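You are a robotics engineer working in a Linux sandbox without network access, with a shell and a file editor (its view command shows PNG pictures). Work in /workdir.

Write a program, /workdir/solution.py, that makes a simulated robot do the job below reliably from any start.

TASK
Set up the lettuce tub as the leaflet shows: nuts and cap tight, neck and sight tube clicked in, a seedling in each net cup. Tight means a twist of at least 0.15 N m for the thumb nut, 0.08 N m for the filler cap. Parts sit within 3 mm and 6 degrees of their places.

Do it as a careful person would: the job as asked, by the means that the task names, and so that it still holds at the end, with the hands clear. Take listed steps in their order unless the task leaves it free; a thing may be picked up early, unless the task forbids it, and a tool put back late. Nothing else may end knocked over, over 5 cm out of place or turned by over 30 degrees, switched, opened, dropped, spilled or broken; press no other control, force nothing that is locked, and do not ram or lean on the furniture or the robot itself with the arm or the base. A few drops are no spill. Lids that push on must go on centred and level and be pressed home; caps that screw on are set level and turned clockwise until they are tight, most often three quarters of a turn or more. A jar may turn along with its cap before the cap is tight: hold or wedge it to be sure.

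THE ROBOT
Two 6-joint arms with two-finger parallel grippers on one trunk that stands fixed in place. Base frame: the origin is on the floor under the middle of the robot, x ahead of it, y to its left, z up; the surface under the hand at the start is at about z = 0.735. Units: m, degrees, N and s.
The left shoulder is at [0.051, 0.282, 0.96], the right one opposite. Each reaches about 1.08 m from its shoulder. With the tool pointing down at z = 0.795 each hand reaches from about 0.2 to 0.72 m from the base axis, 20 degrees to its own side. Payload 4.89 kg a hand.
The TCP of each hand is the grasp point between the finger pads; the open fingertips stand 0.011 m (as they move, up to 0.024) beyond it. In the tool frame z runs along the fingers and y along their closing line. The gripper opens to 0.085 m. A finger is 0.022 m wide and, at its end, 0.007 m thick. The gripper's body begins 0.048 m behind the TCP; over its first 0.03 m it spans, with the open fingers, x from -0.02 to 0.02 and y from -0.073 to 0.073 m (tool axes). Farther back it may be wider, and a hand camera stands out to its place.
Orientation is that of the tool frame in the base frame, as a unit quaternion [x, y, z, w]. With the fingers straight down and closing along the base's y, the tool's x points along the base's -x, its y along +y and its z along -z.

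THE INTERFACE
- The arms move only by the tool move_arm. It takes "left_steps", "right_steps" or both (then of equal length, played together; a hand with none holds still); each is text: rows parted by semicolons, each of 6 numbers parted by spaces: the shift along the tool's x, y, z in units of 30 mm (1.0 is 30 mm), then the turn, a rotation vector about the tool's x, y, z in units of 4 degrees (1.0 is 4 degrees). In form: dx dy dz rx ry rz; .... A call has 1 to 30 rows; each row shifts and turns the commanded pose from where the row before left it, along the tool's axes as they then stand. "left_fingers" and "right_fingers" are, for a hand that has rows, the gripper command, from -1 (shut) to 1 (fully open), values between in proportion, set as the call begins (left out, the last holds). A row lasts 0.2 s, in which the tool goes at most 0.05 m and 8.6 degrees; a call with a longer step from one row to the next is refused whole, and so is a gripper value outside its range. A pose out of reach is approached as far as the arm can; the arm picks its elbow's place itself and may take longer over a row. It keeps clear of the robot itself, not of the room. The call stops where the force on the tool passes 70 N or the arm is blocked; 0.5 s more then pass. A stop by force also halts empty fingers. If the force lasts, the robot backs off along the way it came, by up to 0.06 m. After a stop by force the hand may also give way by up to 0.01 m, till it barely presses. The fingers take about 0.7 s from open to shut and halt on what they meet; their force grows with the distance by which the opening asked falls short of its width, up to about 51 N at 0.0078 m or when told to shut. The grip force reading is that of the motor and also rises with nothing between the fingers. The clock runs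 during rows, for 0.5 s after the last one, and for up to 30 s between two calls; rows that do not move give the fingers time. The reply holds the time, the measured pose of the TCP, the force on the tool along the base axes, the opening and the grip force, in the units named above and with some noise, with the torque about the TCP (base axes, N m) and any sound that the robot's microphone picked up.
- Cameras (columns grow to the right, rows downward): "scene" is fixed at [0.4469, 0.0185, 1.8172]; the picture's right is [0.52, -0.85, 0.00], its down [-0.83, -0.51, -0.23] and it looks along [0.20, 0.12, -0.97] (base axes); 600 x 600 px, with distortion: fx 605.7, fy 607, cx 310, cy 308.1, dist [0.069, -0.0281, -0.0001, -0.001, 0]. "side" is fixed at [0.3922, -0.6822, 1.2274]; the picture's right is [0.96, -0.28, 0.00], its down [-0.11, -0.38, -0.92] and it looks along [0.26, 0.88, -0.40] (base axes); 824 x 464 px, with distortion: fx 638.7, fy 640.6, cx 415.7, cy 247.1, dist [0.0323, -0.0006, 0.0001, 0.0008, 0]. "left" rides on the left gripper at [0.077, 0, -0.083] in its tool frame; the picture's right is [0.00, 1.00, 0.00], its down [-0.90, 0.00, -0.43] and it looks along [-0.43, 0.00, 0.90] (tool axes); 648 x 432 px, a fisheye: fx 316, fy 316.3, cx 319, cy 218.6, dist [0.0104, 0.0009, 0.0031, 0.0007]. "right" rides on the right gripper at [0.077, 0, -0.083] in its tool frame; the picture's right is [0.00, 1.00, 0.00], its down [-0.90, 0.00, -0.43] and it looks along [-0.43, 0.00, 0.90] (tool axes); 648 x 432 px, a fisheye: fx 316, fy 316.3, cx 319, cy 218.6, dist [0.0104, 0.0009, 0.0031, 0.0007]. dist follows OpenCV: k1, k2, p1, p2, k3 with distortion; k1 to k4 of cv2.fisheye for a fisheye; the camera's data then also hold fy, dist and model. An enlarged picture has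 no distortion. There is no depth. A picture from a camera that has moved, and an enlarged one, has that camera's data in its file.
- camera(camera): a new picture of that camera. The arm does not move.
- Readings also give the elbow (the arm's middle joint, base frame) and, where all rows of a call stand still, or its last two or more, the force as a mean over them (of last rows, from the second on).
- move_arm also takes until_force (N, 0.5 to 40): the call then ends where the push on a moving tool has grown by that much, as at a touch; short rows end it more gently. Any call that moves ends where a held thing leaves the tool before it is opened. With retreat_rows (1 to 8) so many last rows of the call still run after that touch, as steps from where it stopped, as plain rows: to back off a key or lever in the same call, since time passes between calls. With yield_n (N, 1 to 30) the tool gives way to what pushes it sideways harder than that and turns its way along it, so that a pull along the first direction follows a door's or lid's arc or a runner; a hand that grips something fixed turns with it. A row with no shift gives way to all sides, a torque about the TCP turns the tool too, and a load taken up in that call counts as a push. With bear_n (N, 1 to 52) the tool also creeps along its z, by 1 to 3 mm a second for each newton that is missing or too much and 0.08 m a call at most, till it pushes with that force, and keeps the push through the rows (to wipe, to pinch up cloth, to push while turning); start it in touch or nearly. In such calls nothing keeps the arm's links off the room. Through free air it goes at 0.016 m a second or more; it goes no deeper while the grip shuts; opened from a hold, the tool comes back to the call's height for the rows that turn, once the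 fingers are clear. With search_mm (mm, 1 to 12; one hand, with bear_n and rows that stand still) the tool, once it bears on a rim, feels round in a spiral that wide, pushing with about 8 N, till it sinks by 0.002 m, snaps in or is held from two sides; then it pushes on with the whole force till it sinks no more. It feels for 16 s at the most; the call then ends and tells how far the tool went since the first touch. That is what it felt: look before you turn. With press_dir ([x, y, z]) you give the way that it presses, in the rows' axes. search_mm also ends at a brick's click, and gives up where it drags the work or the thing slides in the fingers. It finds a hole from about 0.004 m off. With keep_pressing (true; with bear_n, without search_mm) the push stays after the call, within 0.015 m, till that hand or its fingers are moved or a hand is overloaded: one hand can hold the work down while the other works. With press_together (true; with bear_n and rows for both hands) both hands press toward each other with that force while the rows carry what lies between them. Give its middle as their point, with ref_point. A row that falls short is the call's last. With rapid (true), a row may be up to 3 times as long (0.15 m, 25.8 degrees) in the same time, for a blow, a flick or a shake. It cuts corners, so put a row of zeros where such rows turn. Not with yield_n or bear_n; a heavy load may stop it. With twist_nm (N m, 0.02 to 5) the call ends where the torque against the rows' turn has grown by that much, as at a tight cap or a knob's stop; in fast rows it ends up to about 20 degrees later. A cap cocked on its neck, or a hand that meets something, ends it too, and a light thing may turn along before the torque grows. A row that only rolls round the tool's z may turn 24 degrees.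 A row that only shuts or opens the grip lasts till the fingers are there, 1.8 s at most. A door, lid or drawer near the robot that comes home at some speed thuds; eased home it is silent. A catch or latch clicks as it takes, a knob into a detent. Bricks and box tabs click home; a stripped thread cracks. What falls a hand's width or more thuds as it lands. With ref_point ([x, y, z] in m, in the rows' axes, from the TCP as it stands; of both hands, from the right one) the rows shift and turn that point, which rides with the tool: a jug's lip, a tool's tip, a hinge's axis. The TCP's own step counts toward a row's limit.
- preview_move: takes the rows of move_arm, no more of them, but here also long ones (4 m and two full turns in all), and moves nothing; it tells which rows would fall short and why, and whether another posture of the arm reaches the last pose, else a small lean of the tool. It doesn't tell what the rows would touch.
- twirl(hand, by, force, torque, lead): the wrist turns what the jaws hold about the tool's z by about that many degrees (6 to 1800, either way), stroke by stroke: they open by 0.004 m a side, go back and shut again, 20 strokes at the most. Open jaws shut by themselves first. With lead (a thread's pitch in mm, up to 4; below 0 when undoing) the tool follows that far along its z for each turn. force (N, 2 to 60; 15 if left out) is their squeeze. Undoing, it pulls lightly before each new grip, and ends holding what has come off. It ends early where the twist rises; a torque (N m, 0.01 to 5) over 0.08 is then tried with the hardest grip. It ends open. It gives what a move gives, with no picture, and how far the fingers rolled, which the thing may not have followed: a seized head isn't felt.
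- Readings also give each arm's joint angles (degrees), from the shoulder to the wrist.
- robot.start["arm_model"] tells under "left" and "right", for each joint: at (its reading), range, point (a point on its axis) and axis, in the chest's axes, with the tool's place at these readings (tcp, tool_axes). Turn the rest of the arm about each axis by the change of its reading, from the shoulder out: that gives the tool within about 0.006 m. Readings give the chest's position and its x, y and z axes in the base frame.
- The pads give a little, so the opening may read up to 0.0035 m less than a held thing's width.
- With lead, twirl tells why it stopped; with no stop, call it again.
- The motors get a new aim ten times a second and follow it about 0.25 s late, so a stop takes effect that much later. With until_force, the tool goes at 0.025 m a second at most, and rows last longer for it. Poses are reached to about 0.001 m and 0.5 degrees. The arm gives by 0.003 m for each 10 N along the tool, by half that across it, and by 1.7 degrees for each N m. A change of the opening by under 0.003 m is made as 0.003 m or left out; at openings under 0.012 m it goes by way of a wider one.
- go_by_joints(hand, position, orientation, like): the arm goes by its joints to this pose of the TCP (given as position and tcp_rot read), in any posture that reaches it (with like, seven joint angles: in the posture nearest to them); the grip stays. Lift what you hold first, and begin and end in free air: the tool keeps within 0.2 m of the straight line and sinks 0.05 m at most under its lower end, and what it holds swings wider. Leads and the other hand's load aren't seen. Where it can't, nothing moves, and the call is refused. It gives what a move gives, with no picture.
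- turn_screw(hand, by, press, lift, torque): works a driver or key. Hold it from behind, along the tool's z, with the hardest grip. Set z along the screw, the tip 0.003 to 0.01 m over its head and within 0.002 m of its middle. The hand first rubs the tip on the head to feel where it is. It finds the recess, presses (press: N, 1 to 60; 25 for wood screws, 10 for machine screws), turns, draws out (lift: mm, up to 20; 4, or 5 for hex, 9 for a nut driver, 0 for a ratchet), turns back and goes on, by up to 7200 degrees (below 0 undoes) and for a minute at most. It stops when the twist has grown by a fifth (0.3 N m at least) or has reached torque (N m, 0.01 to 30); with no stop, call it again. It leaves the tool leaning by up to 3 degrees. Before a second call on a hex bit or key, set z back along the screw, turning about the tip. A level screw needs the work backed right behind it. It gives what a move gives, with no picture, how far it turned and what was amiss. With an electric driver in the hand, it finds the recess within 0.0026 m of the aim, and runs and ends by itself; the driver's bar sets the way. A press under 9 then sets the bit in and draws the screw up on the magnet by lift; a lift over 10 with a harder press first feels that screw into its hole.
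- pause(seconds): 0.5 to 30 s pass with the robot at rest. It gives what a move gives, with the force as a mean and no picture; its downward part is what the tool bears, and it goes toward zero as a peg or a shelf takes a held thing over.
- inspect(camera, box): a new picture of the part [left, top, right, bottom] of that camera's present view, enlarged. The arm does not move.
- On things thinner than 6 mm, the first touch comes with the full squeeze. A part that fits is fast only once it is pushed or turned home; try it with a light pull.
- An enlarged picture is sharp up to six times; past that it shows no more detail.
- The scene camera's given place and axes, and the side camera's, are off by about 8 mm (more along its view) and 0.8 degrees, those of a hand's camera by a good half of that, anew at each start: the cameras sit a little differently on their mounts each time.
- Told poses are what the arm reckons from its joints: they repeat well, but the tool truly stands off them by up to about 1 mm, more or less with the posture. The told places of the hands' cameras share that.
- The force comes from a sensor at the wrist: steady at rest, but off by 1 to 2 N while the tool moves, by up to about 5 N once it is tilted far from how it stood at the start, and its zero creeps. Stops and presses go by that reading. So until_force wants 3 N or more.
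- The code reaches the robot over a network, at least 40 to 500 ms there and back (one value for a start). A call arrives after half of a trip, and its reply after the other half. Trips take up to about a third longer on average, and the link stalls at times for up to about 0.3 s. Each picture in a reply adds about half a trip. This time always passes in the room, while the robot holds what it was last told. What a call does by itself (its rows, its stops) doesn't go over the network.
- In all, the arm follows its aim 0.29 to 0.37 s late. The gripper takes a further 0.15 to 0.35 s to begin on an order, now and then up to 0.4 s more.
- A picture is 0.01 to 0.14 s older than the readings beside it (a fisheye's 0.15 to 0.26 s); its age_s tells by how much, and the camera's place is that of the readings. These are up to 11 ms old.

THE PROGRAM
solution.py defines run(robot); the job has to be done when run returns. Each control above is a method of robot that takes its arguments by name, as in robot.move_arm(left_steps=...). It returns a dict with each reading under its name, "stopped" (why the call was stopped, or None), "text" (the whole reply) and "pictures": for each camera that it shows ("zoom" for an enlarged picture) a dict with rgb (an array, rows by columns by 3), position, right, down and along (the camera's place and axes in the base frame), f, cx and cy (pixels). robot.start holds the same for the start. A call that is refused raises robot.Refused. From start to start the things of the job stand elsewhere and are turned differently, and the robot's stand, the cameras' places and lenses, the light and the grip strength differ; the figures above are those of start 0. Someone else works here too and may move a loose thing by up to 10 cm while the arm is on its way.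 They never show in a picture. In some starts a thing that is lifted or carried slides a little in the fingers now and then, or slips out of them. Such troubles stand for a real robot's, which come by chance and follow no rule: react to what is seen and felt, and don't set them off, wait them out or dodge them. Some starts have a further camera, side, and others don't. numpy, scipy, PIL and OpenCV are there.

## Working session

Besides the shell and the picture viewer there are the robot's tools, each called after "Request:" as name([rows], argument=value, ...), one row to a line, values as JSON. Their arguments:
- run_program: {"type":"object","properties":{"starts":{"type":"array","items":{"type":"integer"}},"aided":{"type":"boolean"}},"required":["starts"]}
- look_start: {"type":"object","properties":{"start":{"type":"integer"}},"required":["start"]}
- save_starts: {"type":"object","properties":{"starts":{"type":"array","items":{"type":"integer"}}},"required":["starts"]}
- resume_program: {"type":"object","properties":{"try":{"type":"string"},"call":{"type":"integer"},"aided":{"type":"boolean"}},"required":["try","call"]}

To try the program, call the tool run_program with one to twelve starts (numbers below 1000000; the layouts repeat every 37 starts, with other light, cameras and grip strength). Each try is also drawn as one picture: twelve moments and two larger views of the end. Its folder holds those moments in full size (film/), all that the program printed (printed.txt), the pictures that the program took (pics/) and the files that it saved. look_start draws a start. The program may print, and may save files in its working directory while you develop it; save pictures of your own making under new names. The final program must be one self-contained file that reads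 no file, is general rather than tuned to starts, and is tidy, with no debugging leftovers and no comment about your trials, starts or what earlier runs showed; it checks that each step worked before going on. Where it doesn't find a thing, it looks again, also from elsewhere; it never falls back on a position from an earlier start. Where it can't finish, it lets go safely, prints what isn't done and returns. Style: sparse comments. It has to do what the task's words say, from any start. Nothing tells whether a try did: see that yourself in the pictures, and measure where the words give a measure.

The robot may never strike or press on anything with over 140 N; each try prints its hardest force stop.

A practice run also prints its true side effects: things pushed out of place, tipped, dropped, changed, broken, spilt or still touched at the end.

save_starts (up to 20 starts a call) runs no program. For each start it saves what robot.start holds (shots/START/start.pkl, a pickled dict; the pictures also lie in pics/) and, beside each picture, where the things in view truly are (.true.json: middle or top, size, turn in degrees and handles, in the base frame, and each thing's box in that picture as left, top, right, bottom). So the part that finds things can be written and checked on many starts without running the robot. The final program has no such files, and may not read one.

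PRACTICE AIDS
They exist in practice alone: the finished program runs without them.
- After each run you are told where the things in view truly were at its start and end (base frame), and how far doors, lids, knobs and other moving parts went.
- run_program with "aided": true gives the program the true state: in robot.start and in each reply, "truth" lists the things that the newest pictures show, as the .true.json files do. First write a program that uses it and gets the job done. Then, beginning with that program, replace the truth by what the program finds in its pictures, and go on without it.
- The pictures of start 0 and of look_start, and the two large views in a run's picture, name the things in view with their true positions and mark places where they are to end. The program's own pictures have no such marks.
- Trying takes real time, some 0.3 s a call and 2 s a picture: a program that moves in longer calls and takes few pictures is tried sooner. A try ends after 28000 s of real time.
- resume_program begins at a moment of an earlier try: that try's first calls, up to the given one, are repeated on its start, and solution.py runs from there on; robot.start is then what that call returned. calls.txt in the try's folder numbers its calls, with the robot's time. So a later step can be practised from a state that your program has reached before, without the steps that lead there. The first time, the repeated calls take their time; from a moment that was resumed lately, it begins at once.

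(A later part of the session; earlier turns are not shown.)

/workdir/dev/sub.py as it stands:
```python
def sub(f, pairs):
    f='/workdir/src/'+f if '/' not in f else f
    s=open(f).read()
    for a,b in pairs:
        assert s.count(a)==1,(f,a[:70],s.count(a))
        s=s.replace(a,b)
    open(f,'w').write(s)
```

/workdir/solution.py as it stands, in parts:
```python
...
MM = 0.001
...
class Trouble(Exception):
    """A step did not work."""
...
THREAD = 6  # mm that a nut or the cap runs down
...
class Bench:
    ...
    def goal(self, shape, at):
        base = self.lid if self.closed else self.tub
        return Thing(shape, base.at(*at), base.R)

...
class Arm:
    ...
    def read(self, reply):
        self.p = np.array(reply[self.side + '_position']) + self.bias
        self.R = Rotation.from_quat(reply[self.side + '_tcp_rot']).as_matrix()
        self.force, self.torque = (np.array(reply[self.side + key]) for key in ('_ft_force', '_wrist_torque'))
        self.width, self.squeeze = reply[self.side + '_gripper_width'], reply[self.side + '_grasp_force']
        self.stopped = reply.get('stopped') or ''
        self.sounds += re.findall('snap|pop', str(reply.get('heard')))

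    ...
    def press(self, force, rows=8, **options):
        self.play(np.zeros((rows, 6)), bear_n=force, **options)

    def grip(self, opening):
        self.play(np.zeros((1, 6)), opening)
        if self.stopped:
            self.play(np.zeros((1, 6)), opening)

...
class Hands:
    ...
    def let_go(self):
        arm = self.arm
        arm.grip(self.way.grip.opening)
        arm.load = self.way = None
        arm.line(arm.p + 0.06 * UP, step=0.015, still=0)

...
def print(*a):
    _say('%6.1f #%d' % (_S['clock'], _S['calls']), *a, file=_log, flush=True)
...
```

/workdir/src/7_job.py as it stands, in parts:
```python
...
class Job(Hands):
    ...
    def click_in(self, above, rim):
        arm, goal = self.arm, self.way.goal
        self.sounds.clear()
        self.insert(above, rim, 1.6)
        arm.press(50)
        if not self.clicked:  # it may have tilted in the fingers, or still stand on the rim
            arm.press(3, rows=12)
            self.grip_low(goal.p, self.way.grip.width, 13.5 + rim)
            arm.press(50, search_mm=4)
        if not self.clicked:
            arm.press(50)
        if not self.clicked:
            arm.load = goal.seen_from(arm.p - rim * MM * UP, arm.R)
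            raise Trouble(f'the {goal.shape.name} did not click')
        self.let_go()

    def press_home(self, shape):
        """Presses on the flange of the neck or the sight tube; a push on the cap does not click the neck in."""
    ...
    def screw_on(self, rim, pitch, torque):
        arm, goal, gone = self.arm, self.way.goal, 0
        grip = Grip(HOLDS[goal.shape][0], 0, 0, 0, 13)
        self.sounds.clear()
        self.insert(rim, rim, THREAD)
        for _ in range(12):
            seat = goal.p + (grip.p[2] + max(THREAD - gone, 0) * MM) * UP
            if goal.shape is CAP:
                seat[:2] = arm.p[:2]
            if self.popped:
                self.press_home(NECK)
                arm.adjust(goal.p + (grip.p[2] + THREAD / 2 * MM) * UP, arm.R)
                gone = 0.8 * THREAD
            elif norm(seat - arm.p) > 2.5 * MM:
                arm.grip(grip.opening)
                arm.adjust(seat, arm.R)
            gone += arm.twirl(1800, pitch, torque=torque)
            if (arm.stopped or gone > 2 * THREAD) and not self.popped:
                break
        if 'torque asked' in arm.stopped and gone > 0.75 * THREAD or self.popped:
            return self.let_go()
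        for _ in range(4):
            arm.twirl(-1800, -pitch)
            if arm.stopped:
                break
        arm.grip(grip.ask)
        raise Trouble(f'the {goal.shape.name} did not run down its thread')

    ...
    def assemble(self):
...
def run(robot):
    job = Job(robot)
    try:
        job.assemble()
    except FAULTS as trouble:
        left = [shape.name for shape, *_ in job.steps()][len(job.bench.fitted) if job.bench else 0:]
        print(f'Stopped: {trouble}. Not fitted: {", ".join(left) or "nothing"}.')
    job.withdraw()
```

```bash
cd /workdir && cat src/3_bench.py; tail -12 runs/045_start78/log.txt | sed "s/  */ /g" | cut -c1-260
```

```text
# ---------------------------------------------------------------- the bench

# Boxes in mm from the middle of the tub's rim: their ranges of x, y and z.
TABLE = (-385, 430, -650, 550, -999, -79)
BOARD = (-120, 210, -430, 430, -99, -70)
BASIN = (-85, 85, -140, 140, -99, -66.5)
SOCKET = (157, 177, -384, -364, -99, -66.5)
CLOTH = (-95, 145, -650, -436, -99, -35)
RACK = (150, 190, -200, 200, -99, -60)
HOLDERS = [(150, 180, -308, -272, -99, -61), (147, 183, -397, -353, -99, -61)]
CLEATS = [(-100, -85, -82, 82, -99, -58), (85, 100, -82, 82, -99, -58), (-52, 52, -154, -140, -99, -58),
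          (-52, 52, 140, 154, -99, -58)]
WALLS = [(425, 999, -999, 999, -999, 999), (-999, 999, 540, 999, -999, 999)]
FIXTURES = [TABLE, BOARD, CLOTH, RACK, *HOLDERS, *CLEATS, *WALLS]
LID_TOP = 6
COUNTS = {CUP: 6, SEEDLING: 6, FLOAT: 1, NECK: 1, CAP: 1, NUT: 2, TUBE: 1}
FLAT = np.array([1, 1, 0.005, 0.001, 0.001, 0.001])


def within(local, box, margin=0):
    x, y = local[..., 0], local[..., 1]
    return (x > box[0] - margin) & (x < box[1] + margin) & (y > box[2] - margin) & (y < box[3] + margin)


def tilted(tilts, step):
    """Axes with these tilts, towards all sides; and the tilt of each."""
    tilts, azimuths = np.array([(t, a) for t in tilts for a in range(0, 360, step if t % 180 else 360)], float).T
    return frame(leaning(tilts, azimuths), heading(azimuths + 90)), tilts


class Bench:
    """What is known of the things on the table."""

    def __init__(self, tub):
        self.tub, self.lid, self.loose, self.fitted, self.missing = tub, None, [], [], None
        self.leaflet = Thing(LEAFLET, tub.at(305, 15, 54), tub.R @ turn([0, -61.5, 0]))

    @property
    def closed(self):
        return self.lid in self.fitted

    def all(self, shape):
        return [t for t in [self.lid] + self.loose if t and t.shape is shape]

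    def done(self, shape):
        return [t for t in self.fitted if t.shape is shape]

    def goal(self, shape, at):
        base = self.lid if self.closed else self.tub
        return Thing(shape, base.at(*at), base.R)

    def ground(self, points):
        local = self.tub.local(points)
        places = [within(local, box) for box in (BASIN, SOCKET, BOARD)]
        heights = [LID_TOP if self.closed else BASIN[5], SOCKET[5], BOARD[5]]
        return self.tub.p[2] + MM * np.select(places, heights, TABLE[5])

    def clearance(self, points, *but):
        """How far points are from everything known, in mm and up to about 80. CROWN leaves out the leaf tips."""
        local = self.tub.local(points)
        low, high = local.reshape(-1, 3).min(0), local.reshape(-1, 3).max(0)
        found = np.full(points.shape[:-1], 99.0)
        for box in FIXTURES:
            if np.all(box[::2] < high + 30) and np.all(box[1::2] > low - 30):
                found = np.minimum(found, box_distance(local, box))
        things = {self.tub, self.leaflet, self.lid, *self.loose, *self.fitted} - {None, *but}
        for thing in things | {t.copy(CROWN) for t in things if t.shape is SEEDLING and CROWN not in but}:
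            corners = self.tub.local(thing.hull)
            near = np.all((local > corners.min(0) - 80) & (local < corners.max(0) + 80), -1)
            found[near] = np.minimum(found[near], thing.distance(points[near]))
        return found

    def screen(self, view, thing=None):
        """Counts as hidden what the other known things may cover."""
        things = [t for t in self.loose + self.fitted if t is not thing]
        if thing and thing.middle[2] < self.tub.p[2]:
            view.screen(things)
        else:
            view.screen([t for t in things if t.shape is not LID and not (thing and t in self.done(CUP))])

    def cover_leaflet(self, view, mask):
        stand = [self.leaflet.at(-5, y, -150) for y in (-250, 250)]
        return view.cover(mask, np.r_[1.05 * self.leaflet.hull - 0.05 * self.leaflet.p, stand])

    def find_leaflet(self, views):
        along = np.arange(-320, 320, 2)
        foot, white = np.array([self.leaflet.at(-135, y, 0) for y in along]), 0
        for view in views:
            view.screen([self.tub])
            index = view.index(view.project(foot))
            white = white + (view.evidence[WHITE][index] / 255 - 0.5) * ~view.blind[index]
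        self.leaflet.p = self.leaflet.at(0, along[np.argmax(np.convolve(white, np.ones(210), 'same'))], 0)
        align(self.leaflet, views, np.array([5, 5, 0.1, 0.01, 0.01, 1]), reaches=(10, 6, 4, 2))

    def blind_to(self, shape, view):
        """The part of a view in which a shape cannot be made out."""
        mask = self.cover_leaflet(view, view.hidden.copy())
        for white in {self.tub, self.lid} - {None} if shape is TUBE else ():
            view.cover(mask, white.hull)
        return mask

    def guesses(self, shape, view):
        """Poses at rest for which the shape's middle lies among its colours."""
        shut = self.blind_to(shape, view)
        step = max(int(0.4 * min(shape.radius, 0.02) * view.f / (view.eye[2] - self.tub.p[2] + 0.07)), 3)
        near = cv2.blur(view.evidence[shape.palette].max(0) * (1 - shut), (3 * step, 3 * step))
        return self.rests(shape, view, np.argwhere(near[::step, ::step] > 70)[:, ::-1] * float(step))

    def rests(self, shape, view, pixels):
        """The poses at rest in which the shape's middle shows at these pixels."""
        rays = view.rays(pixels)
        rays = rays[rays[:, 2] < -0.3][:, None]
        R, tilts = tilted(shape.rests, 10 if shape is FLOAT else 30)
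        floor = self.tub.p[2] + MM * (LID_TOP if self.closed else TABLE[5])
        for _ in range(3):
            middle = view.eye + rays * ((floor + shape.sole(tilts) - view.eye[2]) / rays[..., 2])[..., None]
            floor = self.ground(middle)
        local = self.tub.local(middle)
        seed, rest = np.nonzero(within(local, TABLE, -30) & ~within(local, CLOTH) & (local[..., 0] < 330))
        return middle[seed, rest] - R[rest] @ shape.middle, R[rest]

    def best_pose(self, shape, p, R, scores, views):
        """Tries the ways of resting near the best guess, and lets the edges choose."""
        middle, axis, stereo = p + R @ shape.middle, R[..., 2], len(views) > 1
        upright = (axis[:, 2] > 0.99) & (np.abs(p[:, 2] - self.ground(p)) < MM)
        near = norm(middle - middle[np.argmax(scores)]) < 0.012 + shape.height / 4
        left, found = np.where(near & (scores > scores.max() - 0.35), 1 + scores + upright, -1), []
        while left.max() > 0 and len(found) < (8 if stereo else 4):
            i = np.argmax(left)
            left[upright if upright[i] else angle(axis, axis[i]) < (45 if stereo else 65)] = -1
            thing = Thing(shape, p[i], R[i])
            slack = 3 * FLAT if upright[i] else np.array([3, 3, 3 if stereo else 1, 10, 10, 10])
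            settle(thing, views, slack)
            edges = align(thing, views, slack / (1 if stereo else 3), reaches=(2, 1.2, 0.9, 0.7)[:3 + stereo])
            thing.score = likeness(shape, thing.p[None], thing.R[None], views)[0]
            usual = 0.05 * (thing.tilt < 120) + upright[i] * (0.04 if stereo else 0.22)
            found.append((thing.score + 0.3 * edges + usual, thing))
        return max(found, key=lambda v: v[0])[1]

    def enough(self, shape):
        """The least likeness that counts as a find; it is less for a part that has long been missing."""
        return 0.45 if shape is self.missing else 0.55

    def keep(self, thing, view):
        self.screen(view, thing)
        if not self.closed:
            view.cover(view.hidden, self.tub.hull)
        if view.allows(thing) and not any(thing.overlaps(other) for other in self.loose):
            self.loose.append(thing)

    def scan(self, view):
        """Brings the list of loose things up to date with a view."""
        known, self.loose = sorted(self.loose, key=lambda t: norm(t.middle - view.eye)), []
        view.screen([])
        for thing in [t for t in known if view.grain(t) > t.grain]:
            self.keep(thing, view)
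        self.screen(view)
        guesses = {shape: self.guesses(shape, view) for shape, count in COUNTS.items() if count > len(self.done(shape))}
        for margin, shape in product((0.17, 0), guesses):
            (p, R), enough = guesses[shape], self.enough(shape) + margin
            while len(p):
                scores = likeness(shape, p, R, [view])
                p, R, scores = (v[scores > 0.3] for v in (p, R, scores))
                if not len(p) or scores.max() < enough - 0.2:
                    break
                thing = self.best_pose(shape, p, R, scores, [view])
                if thing.score < enough:
                    break
                thing.grain = view.grain(thing) * (0.85 / thing.score) ** 4
                self.loose.append(thing)
                view.cover(view.hidden, thing.hull)
            guesses[shape] = p, R
        for thing in known:
            self.keep(thing, view)

    def stand_up(self, thing, views, floor):
        """Refits a thing as standing straight at a height."""
        thing.p, thing.R = thing.middle * [1, 1, 0] + floor * UP, frame(UP, thing.R[:, 0])
        align(thing, views, 2 * FLAT, reaches=(2, 1.2, 0.8, 0.6))

    def lay_down(self, thing):
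        """Sets a thing on the ground if it seems to be sunk, or to float a little."""
        gap = np.min(thing.hull[:, 2] - self.ground(thing.hull))
        thing.p = thing.p - min(np.clip(gap, 0, 2.5 * MM), thing.hull[:, 2].min() - self.ground(thing.middle)) * UP

    def face_leaves(self, thing, views):
        """Turns a standing seedling's x along its longest leaves."""
        yaws = np.arange(0.0, 360, 10)
        tips = thing.p + MM * np.array([r * heading(yaws) + h * UP for r, h in product((15, 17, 19), (70, 74, 78))])
        leafy = np.min([view.evidence[LEAF][view.index(view.project(tips))] for view in views], 0).mean(0)
        x, y, _ = leafy @ heading(2 * yaws)
        thing.R = turn(np.degrees(np.arctan2(y, x)) / 2 * UP)

    def study(self, thing, views):
        """Works out from two views how a thing lies."""
        shape = thing.shape
        self.loose = [t for t in self.loose if t is thing or t.score > thing.score or not t.meets(thing)]
        for view in views:
            self.screen(view, thing)
            if shape is TUBE:
                view.hidden = self.blind_to(shape, view)
            view.tell_from_shade(thing)
        p, R = map(np.concatenate, zip(self.guesses(shape, views[-1]), ([thing.p], [thing.R]),
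                                       *[self.rests(shape, view, view.project(thing.middle[None])) for view in views]))
        near = norm(p + R @ shape.middle - thing.middle) < 0.015 + shape.height / 2
        p, R = p[near], R[near]
        sight = thing.middle - views[-1].eye
        p, R = np.r_[p, p + 6 * MM * sight / sight[2]], np.r_[R, R]
        found = self.best_pose(shape, p, R, likeness(shape, p, R, views), views)
        thing.p, thing.R, thing.score = found.p, found.R, found.score
        floor = min(self.ground(thing.p + 6 * MM * heading(np.arange(0.0, 360, 45))), key=lambda z: abs(z - thing.p[2]))
        if thing.tilt < 8 and abs(thing.p[2] - floor) < 8 * MM:
            self.stand_up(thing, views, self.ground(thing.p) if shape is SEEDLING else floor)
            if shape is SEEDLING:
                self.face_leaves(thing, views)
        else:
            thing.R = frame(thing.axis, UP)
            self.lay_down(thing)

    def confirm(self, thing, view, earlier):
        """Refines a thing's pose with the last view before the grip."""
        before = thing.copy()
        self.screen(view, thing)
        if thing.shape is LID:
            align(thing, [view], np.array([3, 3, 0.5, 0.3, 0.3, 1]))
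        elif thing.tilt < 1:
            settle(thing, [view], 1.5 * FLAT)
            self.stand_up(thing, [view], before.p[2])
        else:
            for seen in earlier + [view]:
                seen.tell_from_shade(thing, sure=True)
            align(thing, earlier + [view, view], np.array([2, 2, 2, 6, 6, 6]))
        thing.score = likeness(thing.shape, thing.p[None], thing.R[None], [view])[0]
        if thing.shape is not LID and thing.tilt >= 1:
            self.lay_down(thing)
        shaded = thing.shape is SEEDLING and thing.tilt >= 1
        least = (self.enough(thing.shape) + 0.05 - 0.2 * shaded) * view.shows(thing) - 0.1
        if thing.score < least or norm(thing.middle - before.middle) > 8 * MM:
            raise Trouble(f'the {thing.shape.name} is no longer where it was')

    def find_lid(self, views):
        """Looks for the lid on the table, and then on the tub."""
        self.lid = None
        for height, screened in ((-55, [self.tub]), (18, [])):
            points, level = [], self.tub.at(0, 0, height)[2]
            for view in views:
                view.screen(screened)
                self.cover_leaflet(view, view.hidden)
                white = cv2.erode(view.evidence[WHITE] * (1 - view.hidden), np.ones((15, 15)))
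                rays = view.rays(np.argwhere(white[::6, ::6] > 200)[:, ::-1] * 6.0)
                points.append(view.eye + rays * ((level - view.eye[2]) / rays[:, 2:]))
            points = np.concatenate(points)
            points = points[within(self.tub.local(points), TABLE, -45)]
            if len(points) > 100:
                lid = locate(LID, np.median(points, 0), 0.09, np.arange(0.0, 360, 6), views)
                if lid.score < 0.7 or not screened:
                    settle(lid, views, np.array([5, 5, 12, 8, 8, 3]))
                rating = align(lid, views, np.array([9, 9, 4, 3, 3, 5]), reaches=(9, 6, 4, 2.5, 1.5, 1))
                if lid.score + 0.2 * rating > 0.66:
                    self.lid = lid
                    return

    def track(self, goal, view, held):
        """Moves a goal with the cup or the lid that it lies in, to where a view shows that."""
        if goal.shape is SEEDLING:
            base, riders = min(self.done(CUP), key=lambda t: norm(t.p - goal.p)).copy(COLLAR), [goal]
            slack, reaches = 2 * FLAT, (3, 2, 1.2, 0.8, 0.6)
            view.screen(self.done(SEEDLING) + [held.copy(CROWN)])
        else:
            base, riders = self.lid.copy(), self.fitted + [goal]
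            slack, reaches = 3 * FLAT + [0, 0, 1.5, 0, 0, 1], (6, 4, 2.5, 1.5, 1, 0.7)
            self.screen(view)
        view.cover(view.hidden, held.hull)
        seen = base.copy()
        if align(seen, [view], slack, reaches=reaches) > 0.5 or goal.shape is SEEDLING:
            seen.p = seen.p * [1, 1, 0] + base.p * UP
            for thing in riders:
                thing.move_with(base, seen)

    def shows_in_place(self, goal, view):
        mark = goal.copy(MARKS[goal.shape])
        view.screen([t.copy(mark.shape) for t in self.done(goal.shape) if t is not goal])
        settle(mark, [view], 1.5 * FLAT)
        return mark.score > 0.55 and norm(mark.p - goal.p) < 5 * MM
 adjusted [0.17 0.41 0.2 ] [ 0.21 -0.14 -0.08]
 #172 move l 16 {'until_force': 5} [-219.7 -60.5 -51. ] F [1. 2. 2.] w31.2 g0.1 
 adjusted [ 0.27 0.41 -0.43] [ 0.21 -0.14 -0.08]
 #173 move l 1 {'fingers': -1.0} [-219.7 -60.5 -50.9] F [1. 2. 1.] w16.8 g40.6 
 #174 move l 4 [-219.9 -60.3 -26.3] F [0. 2. 1.] w0.0 g31.5 stopped in row 4 (left hand): the held thing left the tool; the commanded p
 692.4 #174 TRIAL FAILED sight tube the sight tube did not come up (stopped in row 4 (left hand): the held thing left the tool; the commanded pose is now the measured one)
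 692.4 #174 Stopped: the sight tube did not come up (stopped in row 4 (left hand): the held thing left the tool; the commanded pose is now the measured one). Not fitted: sight tube, filler neck, filler cap, net cup, net cup, net cup, net cup, net cup, net cup,
 #175 move l 9 [-220.1 -60.4 23.8] F [1. 2. 1.] w0.0 g31.2 
 #176 move l 1 {'fingers': -0.27} [-220.1 -60.4 23.8] F [1. 2. 0.] w30.7 g0.0 
 #177 move l 4 [-219.9 -60.7 83.5] F [1. 2. 1.] w30.7 g0.1 
 #178 move l 9 {'fingers': 1.0} [-240.6 267.9 265.7] F [0. 0. 0.] w85.3 g0.0 
 701.3 #178 end: real 921 s, cpu 34 s
```

```bash
cd /workdir && python3 - <<'E'
exec(open('dev/sub.py').read())
sub('7_job.py',[
("""            raise Trouble(f'the {goal.shape.name} did not click')
        self.let_go()
""","""            raise Trouble(f'the {goal.shape.name} did not click')
        print(f'The {goal.shape.name} has clicked in.')
        self.let_go()
"""),
("""        arm.press(50)
        arm.grip(width + 13 * MM)
""","""        arm.press(50)
        print(f'After a pop, a press on the {shape.name} gave {"a" if self.clicked else "no"} click.')
        arm.grip(width + 13 * MM)
"""),
("""        if 'torque asked' in arm.stopped and gone > 0.75 * THREAD or self.popped:
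            return self.let_go()
""","""        tight = 'torque asked' in arm.stopped and gone > 0.75 * THREAD
        if tight or self.popped:
            print(f'The {goal.shape.name} is {"tight" if tight else "not tight"} after {gone / pitch:.1f} turns.')
            return self.let_go()
"""),
("""        job.assemble()
    except""","""        job.assemble()
        print('All parts are fitted.')
    except"""),
])
E
./build.sh && awk 'length>120' solution.py | wc -l; grep -n -i -E "truth|trial|start [0-9]|debug|open\(|pickle|TODO" solution.py; python3 -m pyflakes solution.py 2>&1 | head; md5sum solution.py; cp solution.py tmp/solution_v30.py; rm -rf tmp/src_v30; cp -r src tmp/src_v30
```

```text
1770 solution.py
0
python3.13: No module named pyflakes
e0a0e19a9be35670b22fb5dad4fc33dd  solution.py
```

```bash
cd /workdir && python3 - <<'E'
import ast,re,collections
src=open('solution.py').read(); t=ast.parse(src)
words=collections.Counter(re.findall(r'[A-Za-z_]\w*',src))
defs=set()
for n in ast.walk(t):
    if isinstance(n,(ast.FunctionDef,ast.ClassDef)): defs.add(n.name)
    elif isinstance(n,ast.Name) and isinstance(n.ctx,ast.Store): defs.add(n.id)
    elif isinstance(n,ast.Attribute) and isinstance(n.ctx,ast.Store): defs.add(n.attr)
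    elif isinstance(n,ast.alias): defs.add(n.asname or n.name)
print('used once:',[d for d in defs if words[d]==1])
import importlib.util
s=importlib.util.spec_from_file_location('s','solution.py'); m=importlib.util.module_from_spec(s); s.loader.exec_module(m); print('imports ok')
E
tail -14 solution.py
```

```text
used once: []
imports ok
        for step in self.steps():
            self.fit(*step)
        self.review()


def run(robot):
    job = Job(robot)
    try:
        job.assemble()
        print('All parts are fitted.')
    except FAULTS as trouble:
        left = [shape.name for shape, *_ in job.steps()][len(job.bench.fitted) if job.bench else 0:]
        print(f'Stopped: {trouble}. Not fitted: {", ".join(left) or "nothing"}.')
    job.withdraw()
```

Request:
run_program(starts=[24,25,26,27,28,29,30,31,32,33], aided=false)

```text
start 24: the program ran to its end; ended at 1277 s after 493 calls; force stops 0; side effects: none; picture: runs/046_start24/film.png
truly, at the start (base frame, m): level float middle [0.501, -0.22, 0.783], turned 59.0 degrees; holed tub lid middle [0.705, 0.36, 0.77], turned 0.0 degrees; net cup middle [0.642, -0.206, 0.767], turned 85.0 degrees; lettuce seedling middle [0.83, 0.254, 0.786], turned -90.0 degrees; net cup middle [0.565, -0.151, 0.767], turned 169.0 degrees; lettuce seedling middle [0.831, 0.185, 0.786], turned -23.0 degrees; net cup middle [0.66, -0.305, 0.767], turned -90.0 degrees; lettuce seedling middle [0.831, 0.116, 0.786], turned 44.0 degrees; net cup middle [0.737, -0.106, 0.767], turned -17.0 degrees; lettuce seedling middle [0.83, 0.046, 0.786], turned 111.0 degrees; net cup middle [0.745, -0.22, 0.767], turned -90.0 degrees; lettuce seedling middle [0.829, -0.025, 0.786], turned 178.0 degrees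; net cup middle [0.783, -0.288, 0.767], turned 83.0 degrees; lettuce seedling middle [0.829, -0.096, 0.786], turned -115.0 degrees; thumb nut middle [0.564, -0.236, 0.751], turned -90.0 degrees; thumb nut middle [0.436, -0.236, 0.742], turned -107.0 degrees
truly, at the end (base frame, m): level float middle [0.606, -0.019, 0.796], turned 58.0 degrees; holed tub lid middle [0.659, 0.08, 0.83], turned -90.0 degrees; net cup middle [0.613, 0.169, 0.809], turned 131.0 degrees; lettuce seedling middle [0.614, 0.105, 0.831], turned -76.0 degrees; net cup middle [0.705, 0.107, 0.809], turned -106.0 degrees; lettuce seedling middle [0.615, 0.169, 0.831], turned -21.0 degrees; net cup middle [0.613, 0.045, 0.809], turned -39.0 degrees; lettuce seedling middle [0.706, 0.167, 0.831], turned -32.0 degrees; net cup middle [0.706, 0.168, 0.809], turned 41.0 degrees; lettuce seedling middle [0.704, 0.044, 0.831], turned 102.0 degrees; net cup middle [0.705, 0.044, 0.809], turned -118.0 degrees; lettuce seedling middle [0.704, 0.107, 0.831], turned 93.0 degrees; net cup middle [0.614, 0.106, 0.809], turned 37.0 degrees; lettuce seedling middle [0.613, 0.044, 0.831], turned -136.0 degrees; thumb nut middle [0.66, 0.208, 0.827], turned -146.0 degrees; thumb nut middle [0.659, -0.048, 0.827], turned -114.0 degrees
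The thumb nut is tight after 6.0 turns.
The thumb nut is tight after 6.0 turns.
The sight tube has clicked in.
The filler neck has clicked in.
The filler cap is tight after 3.0 turns.
Trying again: the grip missed the net cup.
All parts are fitted.

start 25: the program ran to its end; ended at 1438 s after 536 calls; force stops 0; side effects: none; picture: runs/046_start25/film.png
truly, at the start (base frame, m): level float middle [0.58, -0.13, 0.792], turned -90.0 degrees; holed tub lid middle [0.705, 0.36, 0.77], turned 0.0 degrees; net cup middle [0.653, -0.18, 0.767], turned -40.0 degrees; lettuce seedling middle [0.83, 0.254, 0.786], turned -90.0 degrees; net cup middle [0.424, -0.278, 0.758], turned 56.0 degrees; lettuce seedling middle [0.831, 0.185, 0.786], turned -23.0 degrees; net cup middle [0.648, -0.281, 0.767], turned 155.0 degrees; lettuce seedling middle [0.784, 0.106, 0.786], turned 16.0 degrees; net cup middle [0.745, -0.135, 0.767], turned -90.0 degrees; lettuce seedling middle [0.83, 0.046, 0.786], turned 111.0 degrees; net cup middle [0.745, -0.22, 0.767], turned -90.0 degrees; lettuce seedling middle [0.829, -0.025, 0.786], turned 178.0 degrees; net cup middle [0.745, -0.305, 0.767], turned -90.0 degrees; lettuce seedling middle [0.829, -0.096, 0.786], turned -115.0 degrees; thumb nut middle [0.549, -0.348, 0.751], turned 70.0 degrees; thumb nut middle [0.576, -0.188, 0.751], turned -159.0 degrees
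truly, at the end (base frame, m): level float middle [0.608, -0.021, 0.796], turned -88.0 degrees; holed tub lid middle [0.66, 0.08, 0.83], turned -90.0 degrees; net cup middle [0.707, 0.106, 0.809], turned -10.0 degrees; lettuce seedling middle [0.614, 0.104, 0.831], turned -76.0 degrees; net cup middle [0.614, 0.044, 0.809], turned 86.0 degrees; lettuce seedling middle [0.615, 0.167, 0.831], turned -17.0 degrees; net cup middle [0.615, 0.105, 0.809], turned 125.0 degrees; lettuce seedling middle [0.707, 0.167, 0.831], turned -18.0 degrees; net cup middle [0.707, 0.167, 0.809], turned -136.0 degrees; lettuce seedling middle [0.706, 0.043, 0.831], turned 103.0 degrees; net cup middle [0.615, 0.168, 0.809], turned -20.0 degrees; lettuce seedling middle [0.707, 0.104, 0.831], turned -117.0 degrees; net cup middle [0.707, 0.043, 0.809], turned -106.0 degrees; lettuce seedling middle [0.613, 0.043, 0.831], turned -135.0 degrees; thumb nut middle [0.661, 0.207, 0.827], turned 139.0 degrees; thumb nut middle [0.661, -0.049, 0.827], turned -169.0 degrees
The thumb nut is tight after 6.0 turns.
The thumb nut is tight after 6.0 turns.
The sight tube has clicked in.
The filler neck has clicked in.
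Trying again: the grip missed the filler cap.
The filler cap is tight after 3.0 turns.
All parts are fitted.

start 26: the program ran to its end; ended at 1397 s after 547 calls; force stops 0; side effects: none; picture: runs/046_start26/film.png
truly, at the start (base frame, m): level float middle [0.484, -0.074, 0.783], turned -2.0 degrees; holed tub lid middle [0.755, 0.46, 0.77], turned 0.0 degrees; net cup middle [0.71, -0.035, 0.767], turned -90.0 degrees; lettuce seedling middle [0.88, 0.354, 0.786], turned -90.0 degrees; net cup middle [0.71, -0.12, 0.767], turned -90.0 degrees; lettuce seedling middle [0.846, 0.287, 0.786], turned 164.0 degrees; net cup middle [0.71, -0.205, 0.767], turned -90.0 degrees; lettuce seedling middle [0.881, 0.216, 0.786], turned 44.0 degrees; net cup middle [0.795, -0.035, 0.767], turned -90.0 degrees; lettuce seedling middle [0.88, 0.146, 0.786], turned 111.0 degrees; net cup middle [0.795, -0.12, 0.767], turned -90.0 degrees; lettuce seedling middle [0.879, 0.075, 0.786], turned 178.0 degrees; net cup middle [0.786, -0.227, 0.767], turned -92.0 degrees; lettuce seedling middle [0.879, 0.004, 0.786], turned -115.0 degrees; thumb nut middle [0.58, -0.178, 0.744], turned -80.0 degrees; thumb nut middle [0.617, -0.055, 0.751], turned 52.0 degrees
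truly, at the end (base frame, m): level float middle [0.659, 0.08, 0.796], turned -13.0 degrees; holed tub lid middle [0.711, 0.18, 0.83], turned -90.0 degrees; net cup middle [0.757, 0.206, 0.809], turned 0.0 degrees; lettuce seedling middle [0.665, 0.206, 0.831], turned -78.0 degrees; net cup middle [0.757, 0.144, 0.809], turned -90.0 degrees; lettuce seedling middle [0.666, 0.146, 0.831], turned 102.0 degrees; net cup middle [0.665, 0.144, 0.809], turned -29.0 degrees; lettuce seedling middle [0.759, 0.267, 0.831], turned -17.0 degrees; net cup middle [0.758, 0.268, 0.809], turned -60.0 degrees; lettuce seedling middle [0.757, 0.146, 0.831], turned 100.0 degrees; net cup middle [0.666, 0.269, 0.809], turned -73.0 degrees; lettuce seedling middle [0.758, 0.208, 0.831], turned 90.0 degrees; net cup middle [0.665, 0.207, 0.809], turned -153.0 degrees; lettuce seedling middle [0.667, 0.269, 0.831], turned -38.0 degrees; thumb nut middle [0.711, 0.051, 0.827], turned -34.0 degrees; thumb nut middle [0.711, 0.307, 0.827], turned 52.0 degrees
The thumb nut is tight after 6.1 turns.
The thumb nut is tight after 6.0 turns.
The sight tube has clicked in.
The filler neck has clicked in.
The filler cap is tight after 3.0 turns.
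Trying again: the grip missed the net cup.
All parts are fitted.

start 27: the program ran to its end; ended at 1439 s after 521 calls; force stops 0; side effects: none; picture: runs/046_start27/film.png
truly, at the start (base frame, m): level float middle [0.34, -0.034, 0.783], turned 136.0 degrees; holed tub lid middle [0.655, 0.46, 0.77], turned 0.0 degrees; net cup middle [0.539, -0.032, 0.767], turned 179.0 degrees; lettuce seedling middle [0.78, 0.354, 0.786], turned -90.0 degrees; net cup middle [0.61, -0.12, 0.767], turned -90.0 degrees; lettuce seedling middle [0.781, 0.284, 0.786], turned -23.0 degrees; net cup middle [0.61, -0.205, 0.767], turned -90.0 degrees; lettuce seedling middle [0.781, 0.216, 0.786], turned 44.0 degrees; net cup middle [0.625, -0.013, 0.767], turned 106.0 degrees; lettuce seedling middle [0.742, 0.144, 0.786], turned -128.0 degrees; net cup middle [0.695, -0.12, 0.767], turned -90.0 degrees; lettuce seedling middle [0.779, 0.075, 0.786], turned 178.0 degrees; net cup middle [0.695, -0.205, 0.767], turned -90.0 degrees; lettuce seedling middle [0.779, 0.004, 0.786], turned -115.0 degrees; thumb nut middle [0.55, -0.106, 0.751], turned -159.0 degrees; thumb nut middle [0.37, -0.184, 0.742], turned 39.0 degrees
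truly, at the end (base frame, m): level float middle [0.557, 0.078, 0.796], turned 101.0 degrees; holed tub lid middle [0.61, 0.179, 0.83], turned -90.0 degrees; net cup middle [0.656, 0.205, 0.809], turned -76.0 degrees; lettuce seedling middle [0.563, 0.142, 0.831], turned -75.0 degrees; net cup middle [0.656, 0.142, 0.809], turned -106.0 degrees; lettuce seedling middle [0.564, 0.204, 0.831], turned -100.0 degrees; net cup middle [0.564, 0.204, 0.809], turned -75.0 degrees; lettuce seedling middle [0.658, 0.266, 0.831], turned -16.0 degrees; net cup middle [0.657, 0.267, 0.809], turned -164.0 degrees; lettuce seedling middle [0.655, 0.144, 0.831], turned 114.0 degrees; net cup middle [0.565, 0.267, 0.809], turned -67.0 degrees; lettuce seedling middle [0.657, 0.206, 0.831], turned 75.0 degrees; net cup middle [0.564, 0.143, 0.809], turned -61.0 degrees; lettuce seedling middle [0.566, 0.266, 0.831], turned -18.0 degrees; thumb nut middle [0.609, 0.307, 0.827], turned -130.0 degrees; thumb nut middle [0.61, 0.051, 0.827], turned 39.0 degrees
The thumb nut is tight after 6.1 turns.
The thumb nut is tight after 6.0 turns.
The sight tube has clicked in.
The filler neck has clicked in.
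The filler cap is tight after 3.0 turns.
Trying again: the seedling did not come up (stopped in row 4 (left hand): the held thing left the tool; the commanded pose is now the measured one).
All parts are fitted.

start 28: the program ran to its end; ended at 3228 s after 1457 calls; force stops 0; side effects: none; picture: runs/046_start28/film.png
truly, at the start (base frame, m): level float middle [0.58, -0.03, 0.792], turned -90.0 degrees; holed tub lid middle [0.705, 0.46, 0.77], turned 0.0 degrees; net cup middle [0.66, -0.035, 0.767], turned -90.0 degrees; lettuce seedling middle [0.83, 0.354, 0.786], turned -90.0 degrees; net cup middle [0.468, -0.063, 0.758], turned -149.0 degrees; lettuce seedling middle [0.831, 0.284, 0.786], turned -23.0 degrees; net cup middle [0.656, -0.124, 0.767], turned 91.0 degrees; lettuce seedling middle [0.79, 0.214, 0.786], turned -133.0 degrees; net cup middle [0.745, -0.035, 0.767], turned -90.0 degrees; lettuce seedling middle [0.83, 0.146, 0.786], turned 111.0 degrees; net cup middle [0.868, -0.145, 0.767], turned 172.0 degrees; lettuce seedling middle [0.829, 0.075, 0.786], turned 178.0 degrees; net cup middle [0.79, -0.203, 0.767], turned -82.0 degrees; lettuce seedling middle [0.829, 0.004, 0.786], turned -115.0 degrees; thumb nut middle [0.68, -0.195, 0.751], turned -135.0 degrees; thumb nut middle [0.614, -0.187, 0.751], turned 136.0 degrees
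truly, at the end (base frame, m): level float middle [0.609, 0.078, 0.796], turned -101.0 degrees; holed tub lid middle [0.661, 0.179, 0.83], turned -90.0 degrees; net cup middle [0.707, 0.267, 0.809], turned -43.0 degrees; lettuce seedling middle [0.616, 0.142, 0.831], turned -78.0 degrees; net cup middle [0.615, 0.204, 0.809], turned -180.0 degrees; lettuce seedling middle [0.615, 0.267, 0.831], turned -3.0 degrees; net cup middle [0.708, 0.205, 0.809], turned 153.0 degrees; lettuce seedling middle [0.707, 0.268, 0.831], turned -176.0 degrees; net cup middle [0.614, 0.267, 0.809], turned -60.0 degrees; lettuce seedling middle [0.708, 0.208, 0.831], turned 103.0 degrees; net cup middle [0.706, 0.142, 0.809], turned 129.0 degrees; lettuce seedling middle [0.707, 0.143, 0.831], turned 89.0 degrees; net cup middle [0.616, 0.142, 0.809], turned -64.0 degrees; lettuce seedling middle [0.615, 0.204, 0.831], turned -75.0 degrees; thumb nut middle [0.661, 0.051, 0.827], turned -97.0 degrees; thumb nut middle [0.661, 0.307, 0.827], turned -172.0 degrees
The thumb nut is tight after 6.0 turns.
The thumb nut is tight after 6.0 turns.
The sight tube has clicked in.
Trying again: the filler neck would not come to hand.
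Trying again: the filler neck would not come to hand.
Trying again: the filler neck would not come to hand.
Trying again: the filler neck would not come to hand.
Trying again: the filler neck would not come to hand.
Trying again: the filler neck is no longer where it was.
The filler neck has clicked in.
Trying again: the filler cap is no longer where it was.
Trying again: the filler cap is no longer where it was.
The filler cap is tight after 3.0 turns.
All parts are fitted.

start 29: the program ran to its end; ended at 1483 s after 548 calls; force stops 0; side effects: none; picture: runs/046_start29/film.png
truly, at the start (base frame, m): level float middle [0.725, -0.139, 0.792], turned -98.0 degrees; holed tub lid middle [0.755, 0.46, 0.77], turned 0.0 degrees; net cup middle [0.71, -0.035, 0.767], turned -90.0 degrees; lettuce seedling middle [0.88, 0.354, 0.786], turned -90.0 degrees; net cup middle [0.657, -0.13, 0.767], turned -38.0 degrees; lettuce seedling middle [0.881, 0.284, 0.786], turned -23.0 degrees; net cup middle [0.614, -0.036, 0.767], turned -49.0 degrees; lettuce seedling middle [0.881, 0.216, 0.786], turned 44.0 degrees; net cup middle [0.795, -0.035, 0.767], turned -90.0 degrees; lettuce seedling middle [0.88, 0.146, 0.786], turned 111.0 degrees; net cup middle [0.795, -0.12, 0.767], turned -90.0 degrees; lettuce seedling middle [0.879, 0.075, 0.786], turned 178.0 degrees; net cup middle [0.795, -0.205, 0.767], turned -90.0 degrees; lettuce seedling middle [0.879, 0.004, 0.786], turned -115.0 degrees; thumb nut middle [0.63, -0.207, 0.751], turned 55.0 degrees; thumb nut middle [0.521, -0.052, 0.742], turned -50.0 degrees
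truly, at the end (base frame, m): level float middle [0.657, 0.08, 0.796], turned -61.0 degrees; holed tub lid middle [0.711, 0.18, 0.83], turned -90.0 degrees; net cup middle [0.757, 0.267, 0.809], turned -45.0 degrees; lettuce seedling middle [0.665, 0.205, 0.831], turned -76.0 degrees; net cup middle [0.665, 0.206, 0.809], turned -52.0 degrees; lettuce seedling middle [0.664, 0.143, 0.831], turned -73.0 degrees; net cup middle [0.758, 0.205, 0.809], turned 53.0 degrees; lettuce seedling middle [0.758, 0.204, 0.831], turned -77.0 degrees; net cup middle [0.665, 0.268, 0.809], turned -63.0 degrees; lettuce seedling middle [0.757, 0.269, 0.831], turned 163.0 degrees; net cup middle [0.757, 0.143, 0.809], turned -86.0 degrees; lettuce seedling middle [0.757, 0.144, 0.831], turned 90.0 degrees; net cup middle [0.665, 0.144, 0.809], turned -29.0 degrees; lettuce seedling middle [0.666, 0.266, 0.831], turned -36.0 degrees; thumb nut middle [0.711, 0.307, 0.827], turned 100.0 degrees; thumb nut middle [0.71, 0.051, 0.827], turned -52.0 degrees
The thumb nut is tight after 6.0 turns.
The thumb nut is tight after 6.0 turns.
The sight tube has clicked in.
Trying again: the hand did not arrive (stopped in row 11 (right hand): the held thing left the tool; the commanded pose is now the measured one).
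The filler neck has clicked in.
The filler cap is tight after 3.0 turns.
Trying again: the hand did not arrive (stopped in row 5 (left hand): the held thing left the tool; the commanded pose is now the measured one).
All parts are fitted.

start 30: the program ran to its end; ended at 1435 s after 522 calls; force stops 0; side effects: none; picture: runs/046_start30/film.png
truly, at the start (base frame, m): level float middle [0.476, 0.017, 0.783], turned 112.0 degrees; holed tub lid middle [0.705, 0.51, 0.77], turned 0.0 degrees; net cup middle [0.66, 0.015, 0.767], turned -90.0 degrees; lettuce seedling middle [0.83, 0.404, 0.786], turned -90.0 degrees; net cup middle [0.677, -0.062, 0.767], turned -75.0 degrees; lettuce seedling middle [0.831, 0.334, 0.786], turned -23.0 degrees; net cup middle [0.66, -0.155, 0.767], turned -90.0 degrees; lettuce seedling middle [0.831, 0.266, 0.786], turned 44.0 degrees; net cup middle [0.734, 0.028, 0.767], turned 81.0 degrees; lettuce seedling middle [0.83, 0.196, 0.786], turned 111.0 degrees; net cup middle [0.784, -0.052, 0.767], turned -70.0 degrees; lettuce seedling middle [0.829, 0.125, 0.786], turned 178.0 degrees; net cup middle [0.77, -0.135, 0.767], turned -33.0 degrees; lettuce seedling middle [0.83, 0.054, 0.786], turned -115.0 degrees; thumb nut middle [0.425, -0.144, 0.742], turned -20.0 degrees; thumb nut middle [0.571, -0.17, 0.751], turned 155.0 degrees
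truly, at the end (base frame, m): level float middle [0.608, 0.128, 0.796], turned 85.0 degrees; holed tub lid middle [0.66, 0.229, 0.83], turned -89.0 degrees; net cup middle [0.706, 0.318, 0.809], turned -44.0 degrees; lettuce seedling middle [0.617, 0.192, 0.831], turned 45.0 degrees; net cup middle [0.706, 0.257, 0.809], turned -33.0 degrees; lettuce seedling middle [0.613, 0.254, 0.831], turned -63.0 degrees; net cup middle [0.615, 0.192, 0.809], turned -14.0 degrees; lettuce seedling middle [0.706, 0.255, 0.831], turned -76.0 degrees; net cup middle [0.707, 0.194, 0.809], turned 82.0 degrees; lettuce seedling middle [0.704, 0.318, 0.831], turned 162.0 degrees; net cup middle [0.613, 0.317, 0.809], turned -38.0 degrees; lettuce seedling middle [0.708, 0.195, 0.831], turned 92.0 degrees; net cup middle [0.613, 0.255, 0.809], turned -44.0 degrees; lettuce seedling middle [0.614, 0.316, 0.831], turned -15.0 degrees; thumb nut middle [0.659, 0.357, 0.827], turned 10.0 degrees; thumb nut middle [0.661, 0.101, 0.827], turned -175.0 degrees
The thumb nut is tight after 6.0 turns.
The thumb nut is tight after 6.0 turns.
The sight tube has clicked in.
The filler neck has clicked in.
Trying again: the grip missed the filler cap.
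The filler cap is tight after 3.0 turns.
All parts are fitted.

start 31: the program ran to its end; ended at 1515 s after 535 calls; force stops 0; side effects: none; picture: runs/046_start31/film.png
truly, at the start (base frame, m): level float middle [0.565, 0.041, 0.792], turned -48.0 degrees; holed tub lid middle [0.705, 0.56, 0.77], turned 0.0 degrees; net cup middle [0.66, 0.065, 0.767], turned -90.0 degrees; lettuce seedling middle [0.83, 0.454, 0.786], turned -90.0 degrees; net cup middle [0.672, -0.013, 0.767], turned 120.0 degrees; lettuce seedling middle [0.831, 0.384, 0.786], turned -23.0 degrees; net cup middle [0.66, -0.105, 0.767], turned -90.0 degrees; lettuce seedling middle [0.831, 0.316, 0.786], turned 44.0 degrees; net cup middle [0.734, 0.09, 0.767], turned -1.0 degrees; lettuce seedling middle [0.793, 0.237, 0.786], turned -131.0 degrees; net cup middle [0.758, -0.016, 0.767], turned -102.0 degrees; lettuce seedling middle [0.829, 0.175, 0.786], turned 178.0 degrees; net cup middle [0.745, -0.105, 0.767], turned -90.0 degrees; lettuce seedling middle [0.83, 0.104, 0.786], turned -115.0 degrees; thumb nut middle [0.407, 0.069, 0.742], turned -135.0 degrees; thumb nut middle [0.389, -0.004, 0.742], turned 85.0 degrees
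truly, at the end (base frame, m): level float middle [0.609, 0.181, 0.796], turned -32.0 degrees; holed tub lid middle [0.661, 0.28, 0.83], turned -89.0 degrees; net cup middle [0.707, 0.307, 0.809], turned 1.0 degrees; lettuce seedling middle [0.615, 0.244, 0.831], turned 46.0 degrees; net cup middle [0.706, 0.368, 0.809], turned 156.0 degrees; lettuce seedling middle [0.616, 0.306, 0.831], turned 57.0 degrees; net cup middle [0.614, 0.367, 0.809], turned -56.0 degrees; lettuce seedling middle [0.707, 0.368, 0.831], turned -16.0 degrees; net cup middle [0.708, 0.244, 0.809], turned 15.0 degrees; lettuce seedling middle [0.613, 0.367, 0.831], turned -165.0 degrees; net cup middle [0.615, 0.305, 0.809], turned -148.0 degrees; lettuce seedling middle [0.705, 0.305, 0.831], turned -134.0 degrees; net cup middle [0.615, 0.243, 0.809], turned -28.0 degrees; lettuce seedling middle [0.708, 0.243, 0.831], turned -76.0 degrees; thumb nut middle [0.66, 0.408, 0.827], turned -83.0 degrees; thumb nut middle [0.661, 0.152, 0.827], turned 85.0 degrees
The thumb nut is tight after 6.0 turns.
The thumb nut is tight after 6.0 turns.
The sight tube has clicked in.
The filler neck has clicked in.
The filler cap is tight after 3.0 turns.
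All parts are fitted.

start 32: the program ran to its end; ended at 1393 s after 510 calls; force stops 0; side effects: none; picture: runs/046_start32/film.png
truly, at the start (base frame, m): level float middle [0.645, -0.003, 0.792], turned -14.0 degrees; holed tub lid middle [0.805, 0.51, 0.77], turned 0.0 degrees; net cup middle [0.76, 0.015, 0.767], turned -90.0 degrees; lettuce seedling middle [0.93, 0.404, 0.786], turned -90.0 degrees; net cup middle [0.753, -0.118, 0.767], turned 45.0 degrees; lettuce seedling middle [0.931, 0.334, 0.786], turned -23.0 degrees; net cup middle [0.55, -0.11, 0.758], turned 166.0 degrees; lettuce seedling middle [0.931, 0.266, 0.786], turned 44.0 degrees; net cup middle [0.845, 0.015, 0.767], turned -90.0 degrees; lettuce seedling middle [0.93, 0.196, 0.786], turned 111.0 degrees; net cup middle [0.834, -0.054, 0.767], turned -12.0 degrees; lettuce seedling middle [0.929, 0.125, 0.786], turned 178.0 degrees; net cup middle [0.838, -0.14, 0.767], turned 1.0 degrees; lettuce seedling middle [0.93, 0.054, 0.786], turned -115.0 degrees; thumb nut middle [0.55, -0.03, 0.742], turned -8.0 degrees; thumb nut middle [0.736, -0.053, 0.751], turned -175.0 degrees
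truly, at the end (base frame, m): level float middle [0.709, 0.127, 0.796], turned -11.0 degrees; holed tub lid middle [0.761, 0.229, 0.83], turned -89.0 degrees; net cup middle [0.806, 0.317, 0.809], turned -42.0 degrees; lettuce seedling middle [0.717, 0.193, 0.831], turned 45.0 degrees; net cup middle [0.714, 0.316, 0.809], turned 74.0 degrees; lettuce seedling middle [0.716, 0.254, 0.831], turned -84.0 degrees; net cup middle [0.715, 0.254, 0.809], turned 150.0 degrees; lettuce seedling middle [0.806, 0.254, 0.831], turned -75.0 degrees; net cup middle [0.807, 0.255, 0.809], turned -104.0 degrees; lettuce seedling middle [0.804, 0.318, 0.831], turned 162.0 degrees; net cup middle [0.808, 0.193, 0.809], turned -11.0 degrees; lettuce seedling middle [0.807, 0.191, 0.831], turned -118.0 degrees; net cup middle [0.716, 0.192, 0.809], turned 47.0 degrees; lettuce seedling middle [0.714, 0.315, 0.831], turned -33.0 degrees; thumb nut middle [0.761, 0.101, 0.827], turned 38.0 degrees; thumb nut middle [0.759, 0.357, 0.827], turned -118.0 degrees
The thumb nut is tight after 6.0 turns.
The thumb nut is tight after 6.1 turns.
The sight tube has clicked in.
The filler neck has clicked in.
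The filler cap is tight after 3.0 turns.
Trying again: the net cup did not come up (stopped in row 4 (left hand): the held thing left the tool; the commanded pose is now the measured one).
All parts are fitted.

start 33: the program ran to its end; ended at 1656 s after 703 calls; force stops 0; side effects: none; picture: runs/046_start33/film.png
truly, at the start (base frame, m): level float middle [0.578, -0.093, 0.783], turned -132.0 degrees; holed tub lid middle [0.805, 0.41, 0.77], turned 0.0 degrees; net cup middle [0.76, -0.085, 0.767], turned -90.0 degrees; lettuce seedling middle [0.93, 0.304, 0.786], turned -90.0 degrees; net cup middle [0.508, -0.203, 0.758], turned -36.0 degrees; lettuce seedling middle [0.931, 0.234, 0.786], turned -23.0 degrees; net cup middle [0.707, -0.282, 0.767], turned 180.0 degrees; lettuce seedling middle [0.931, 0.166, 0.786], turned 44.0 degrees; net cup middle [0.845, -0.085, 0.767], turned -90.0 degrees; lettuce seedling middle [0.93, 0.096, 0.786], turned 111.0 degrees; net cup middle [0.845, -0.17, 0.767], turned -90.0 degrees; lettuce seedling middle [0.929, 0.025, 0.786], turned 178.0 degrees; net cup middle [0.845, -0.255, 0.767], turned -90.0 degrees; lettuce seedling middle [0.929, -0.046, 0.786], turned -115.0 degrees; thumb nut middle [0.766, -0.154, 0.751], turned 161.0 degrees; thumb nut middle [0.668, -0.198, 0.751], turned 110.0 degrees
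truly, at the end (base frame, m): level float middle [0.708, 0.03, 0.796], turned -147.0 degrees; holed tub lid middle [0.761, 0.131, 0.83], turned -90.0 degrees; net cup middle [0.808, 0.218, 0.809], turned -52.0 degrees; lettuce seedling middle [0.715, 0.154, 0.831], turned -77.0 degrees; net cup middle [0.715, 0.156, 0.809], turned -52.0 degrees; lettuce seedling middle [0.716, 0.095, 0.831], turned -77.0 degrees; net cup middle [0.715, 0.095, 0.809], turned -120.0 degrees; lettuce seedling middle [0.809, 0.156, 0.831], turned 29.0 degrees; net cup middle [0.808, 0.156, 0.809], turned 0.0 degrees; lettuce seedling middle [0.805, 0.218, 0.831], turned 163.0 degrees; net cup middle [0.808, 0.095, 0.809], turned -76.0 degrees; lettuce seedling middle [0.808, 0.095, 0.831], turned -130.0 degrees; net cup middle [0.715, 0.218, 0.809], turned -45.0 degrees; lettuce seedling middle [0.714, 0.217, 0.831], turned -146.0 degrees; thumb nut middle [0.76, 0.002, 0.827], turned 87.0 degrees; thumb nut middle [0.761, 0.258, 0.827], turned 137.0 degrees
The thumb nut is tight after 6.0 turns.
The thumb nut is tight after 6.4 turns.
The sight tube has clicked in.
Trying again: the grip missed the filler neck.
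Trying again: the grip missed the filler neck.
Trying again: the grip missed the filler neck.
The filler neck has clicked in.
The filler cap is tight after 3.0 turns.
All parts are fitted.
```

```bash
cd /workdir; md5sum solution.py; ls runs/046_start28 runs/046_start28/film; ls runs/046_start24/pics | tail -8; python3 -c "
from PIL import Image
import glob
for f in sorted(glob.glob('runs/046_start24/film/*'))[-4:]: print(f, Image.open(f).size if f.endswith('png') else '')"
```

```text
e0a0e19a9be35670b22fb5dad4fc33dd  solution.py
runs/046_start28:
calls.txt
film
film.png
pics
printed.txt
solution.py

runs/046_start28/film:
00_0s.png
01_46s.png
02_94s.png
03_156s.png
04_545s.png
05_752s.png
06_1148s.png
07_1496s.png
08_1851s.png
09_2277s.png
10_2660s.png
11_3228s.png
535_zoom.json
535_zoom.png
536_zoom.json
536_zoom.png
537_zoom.json
537_zoom.png
538_zoom.json
538_zoom.png
runs/046_start24/film/08_622s.png (640, 400)
runs/046_start24/film/09_820s.png (640, 400)
runs/046_start24/film/10_1064s.png (640, 400)
runs/046_start24/film/11_1277s.png (640, 400)
```

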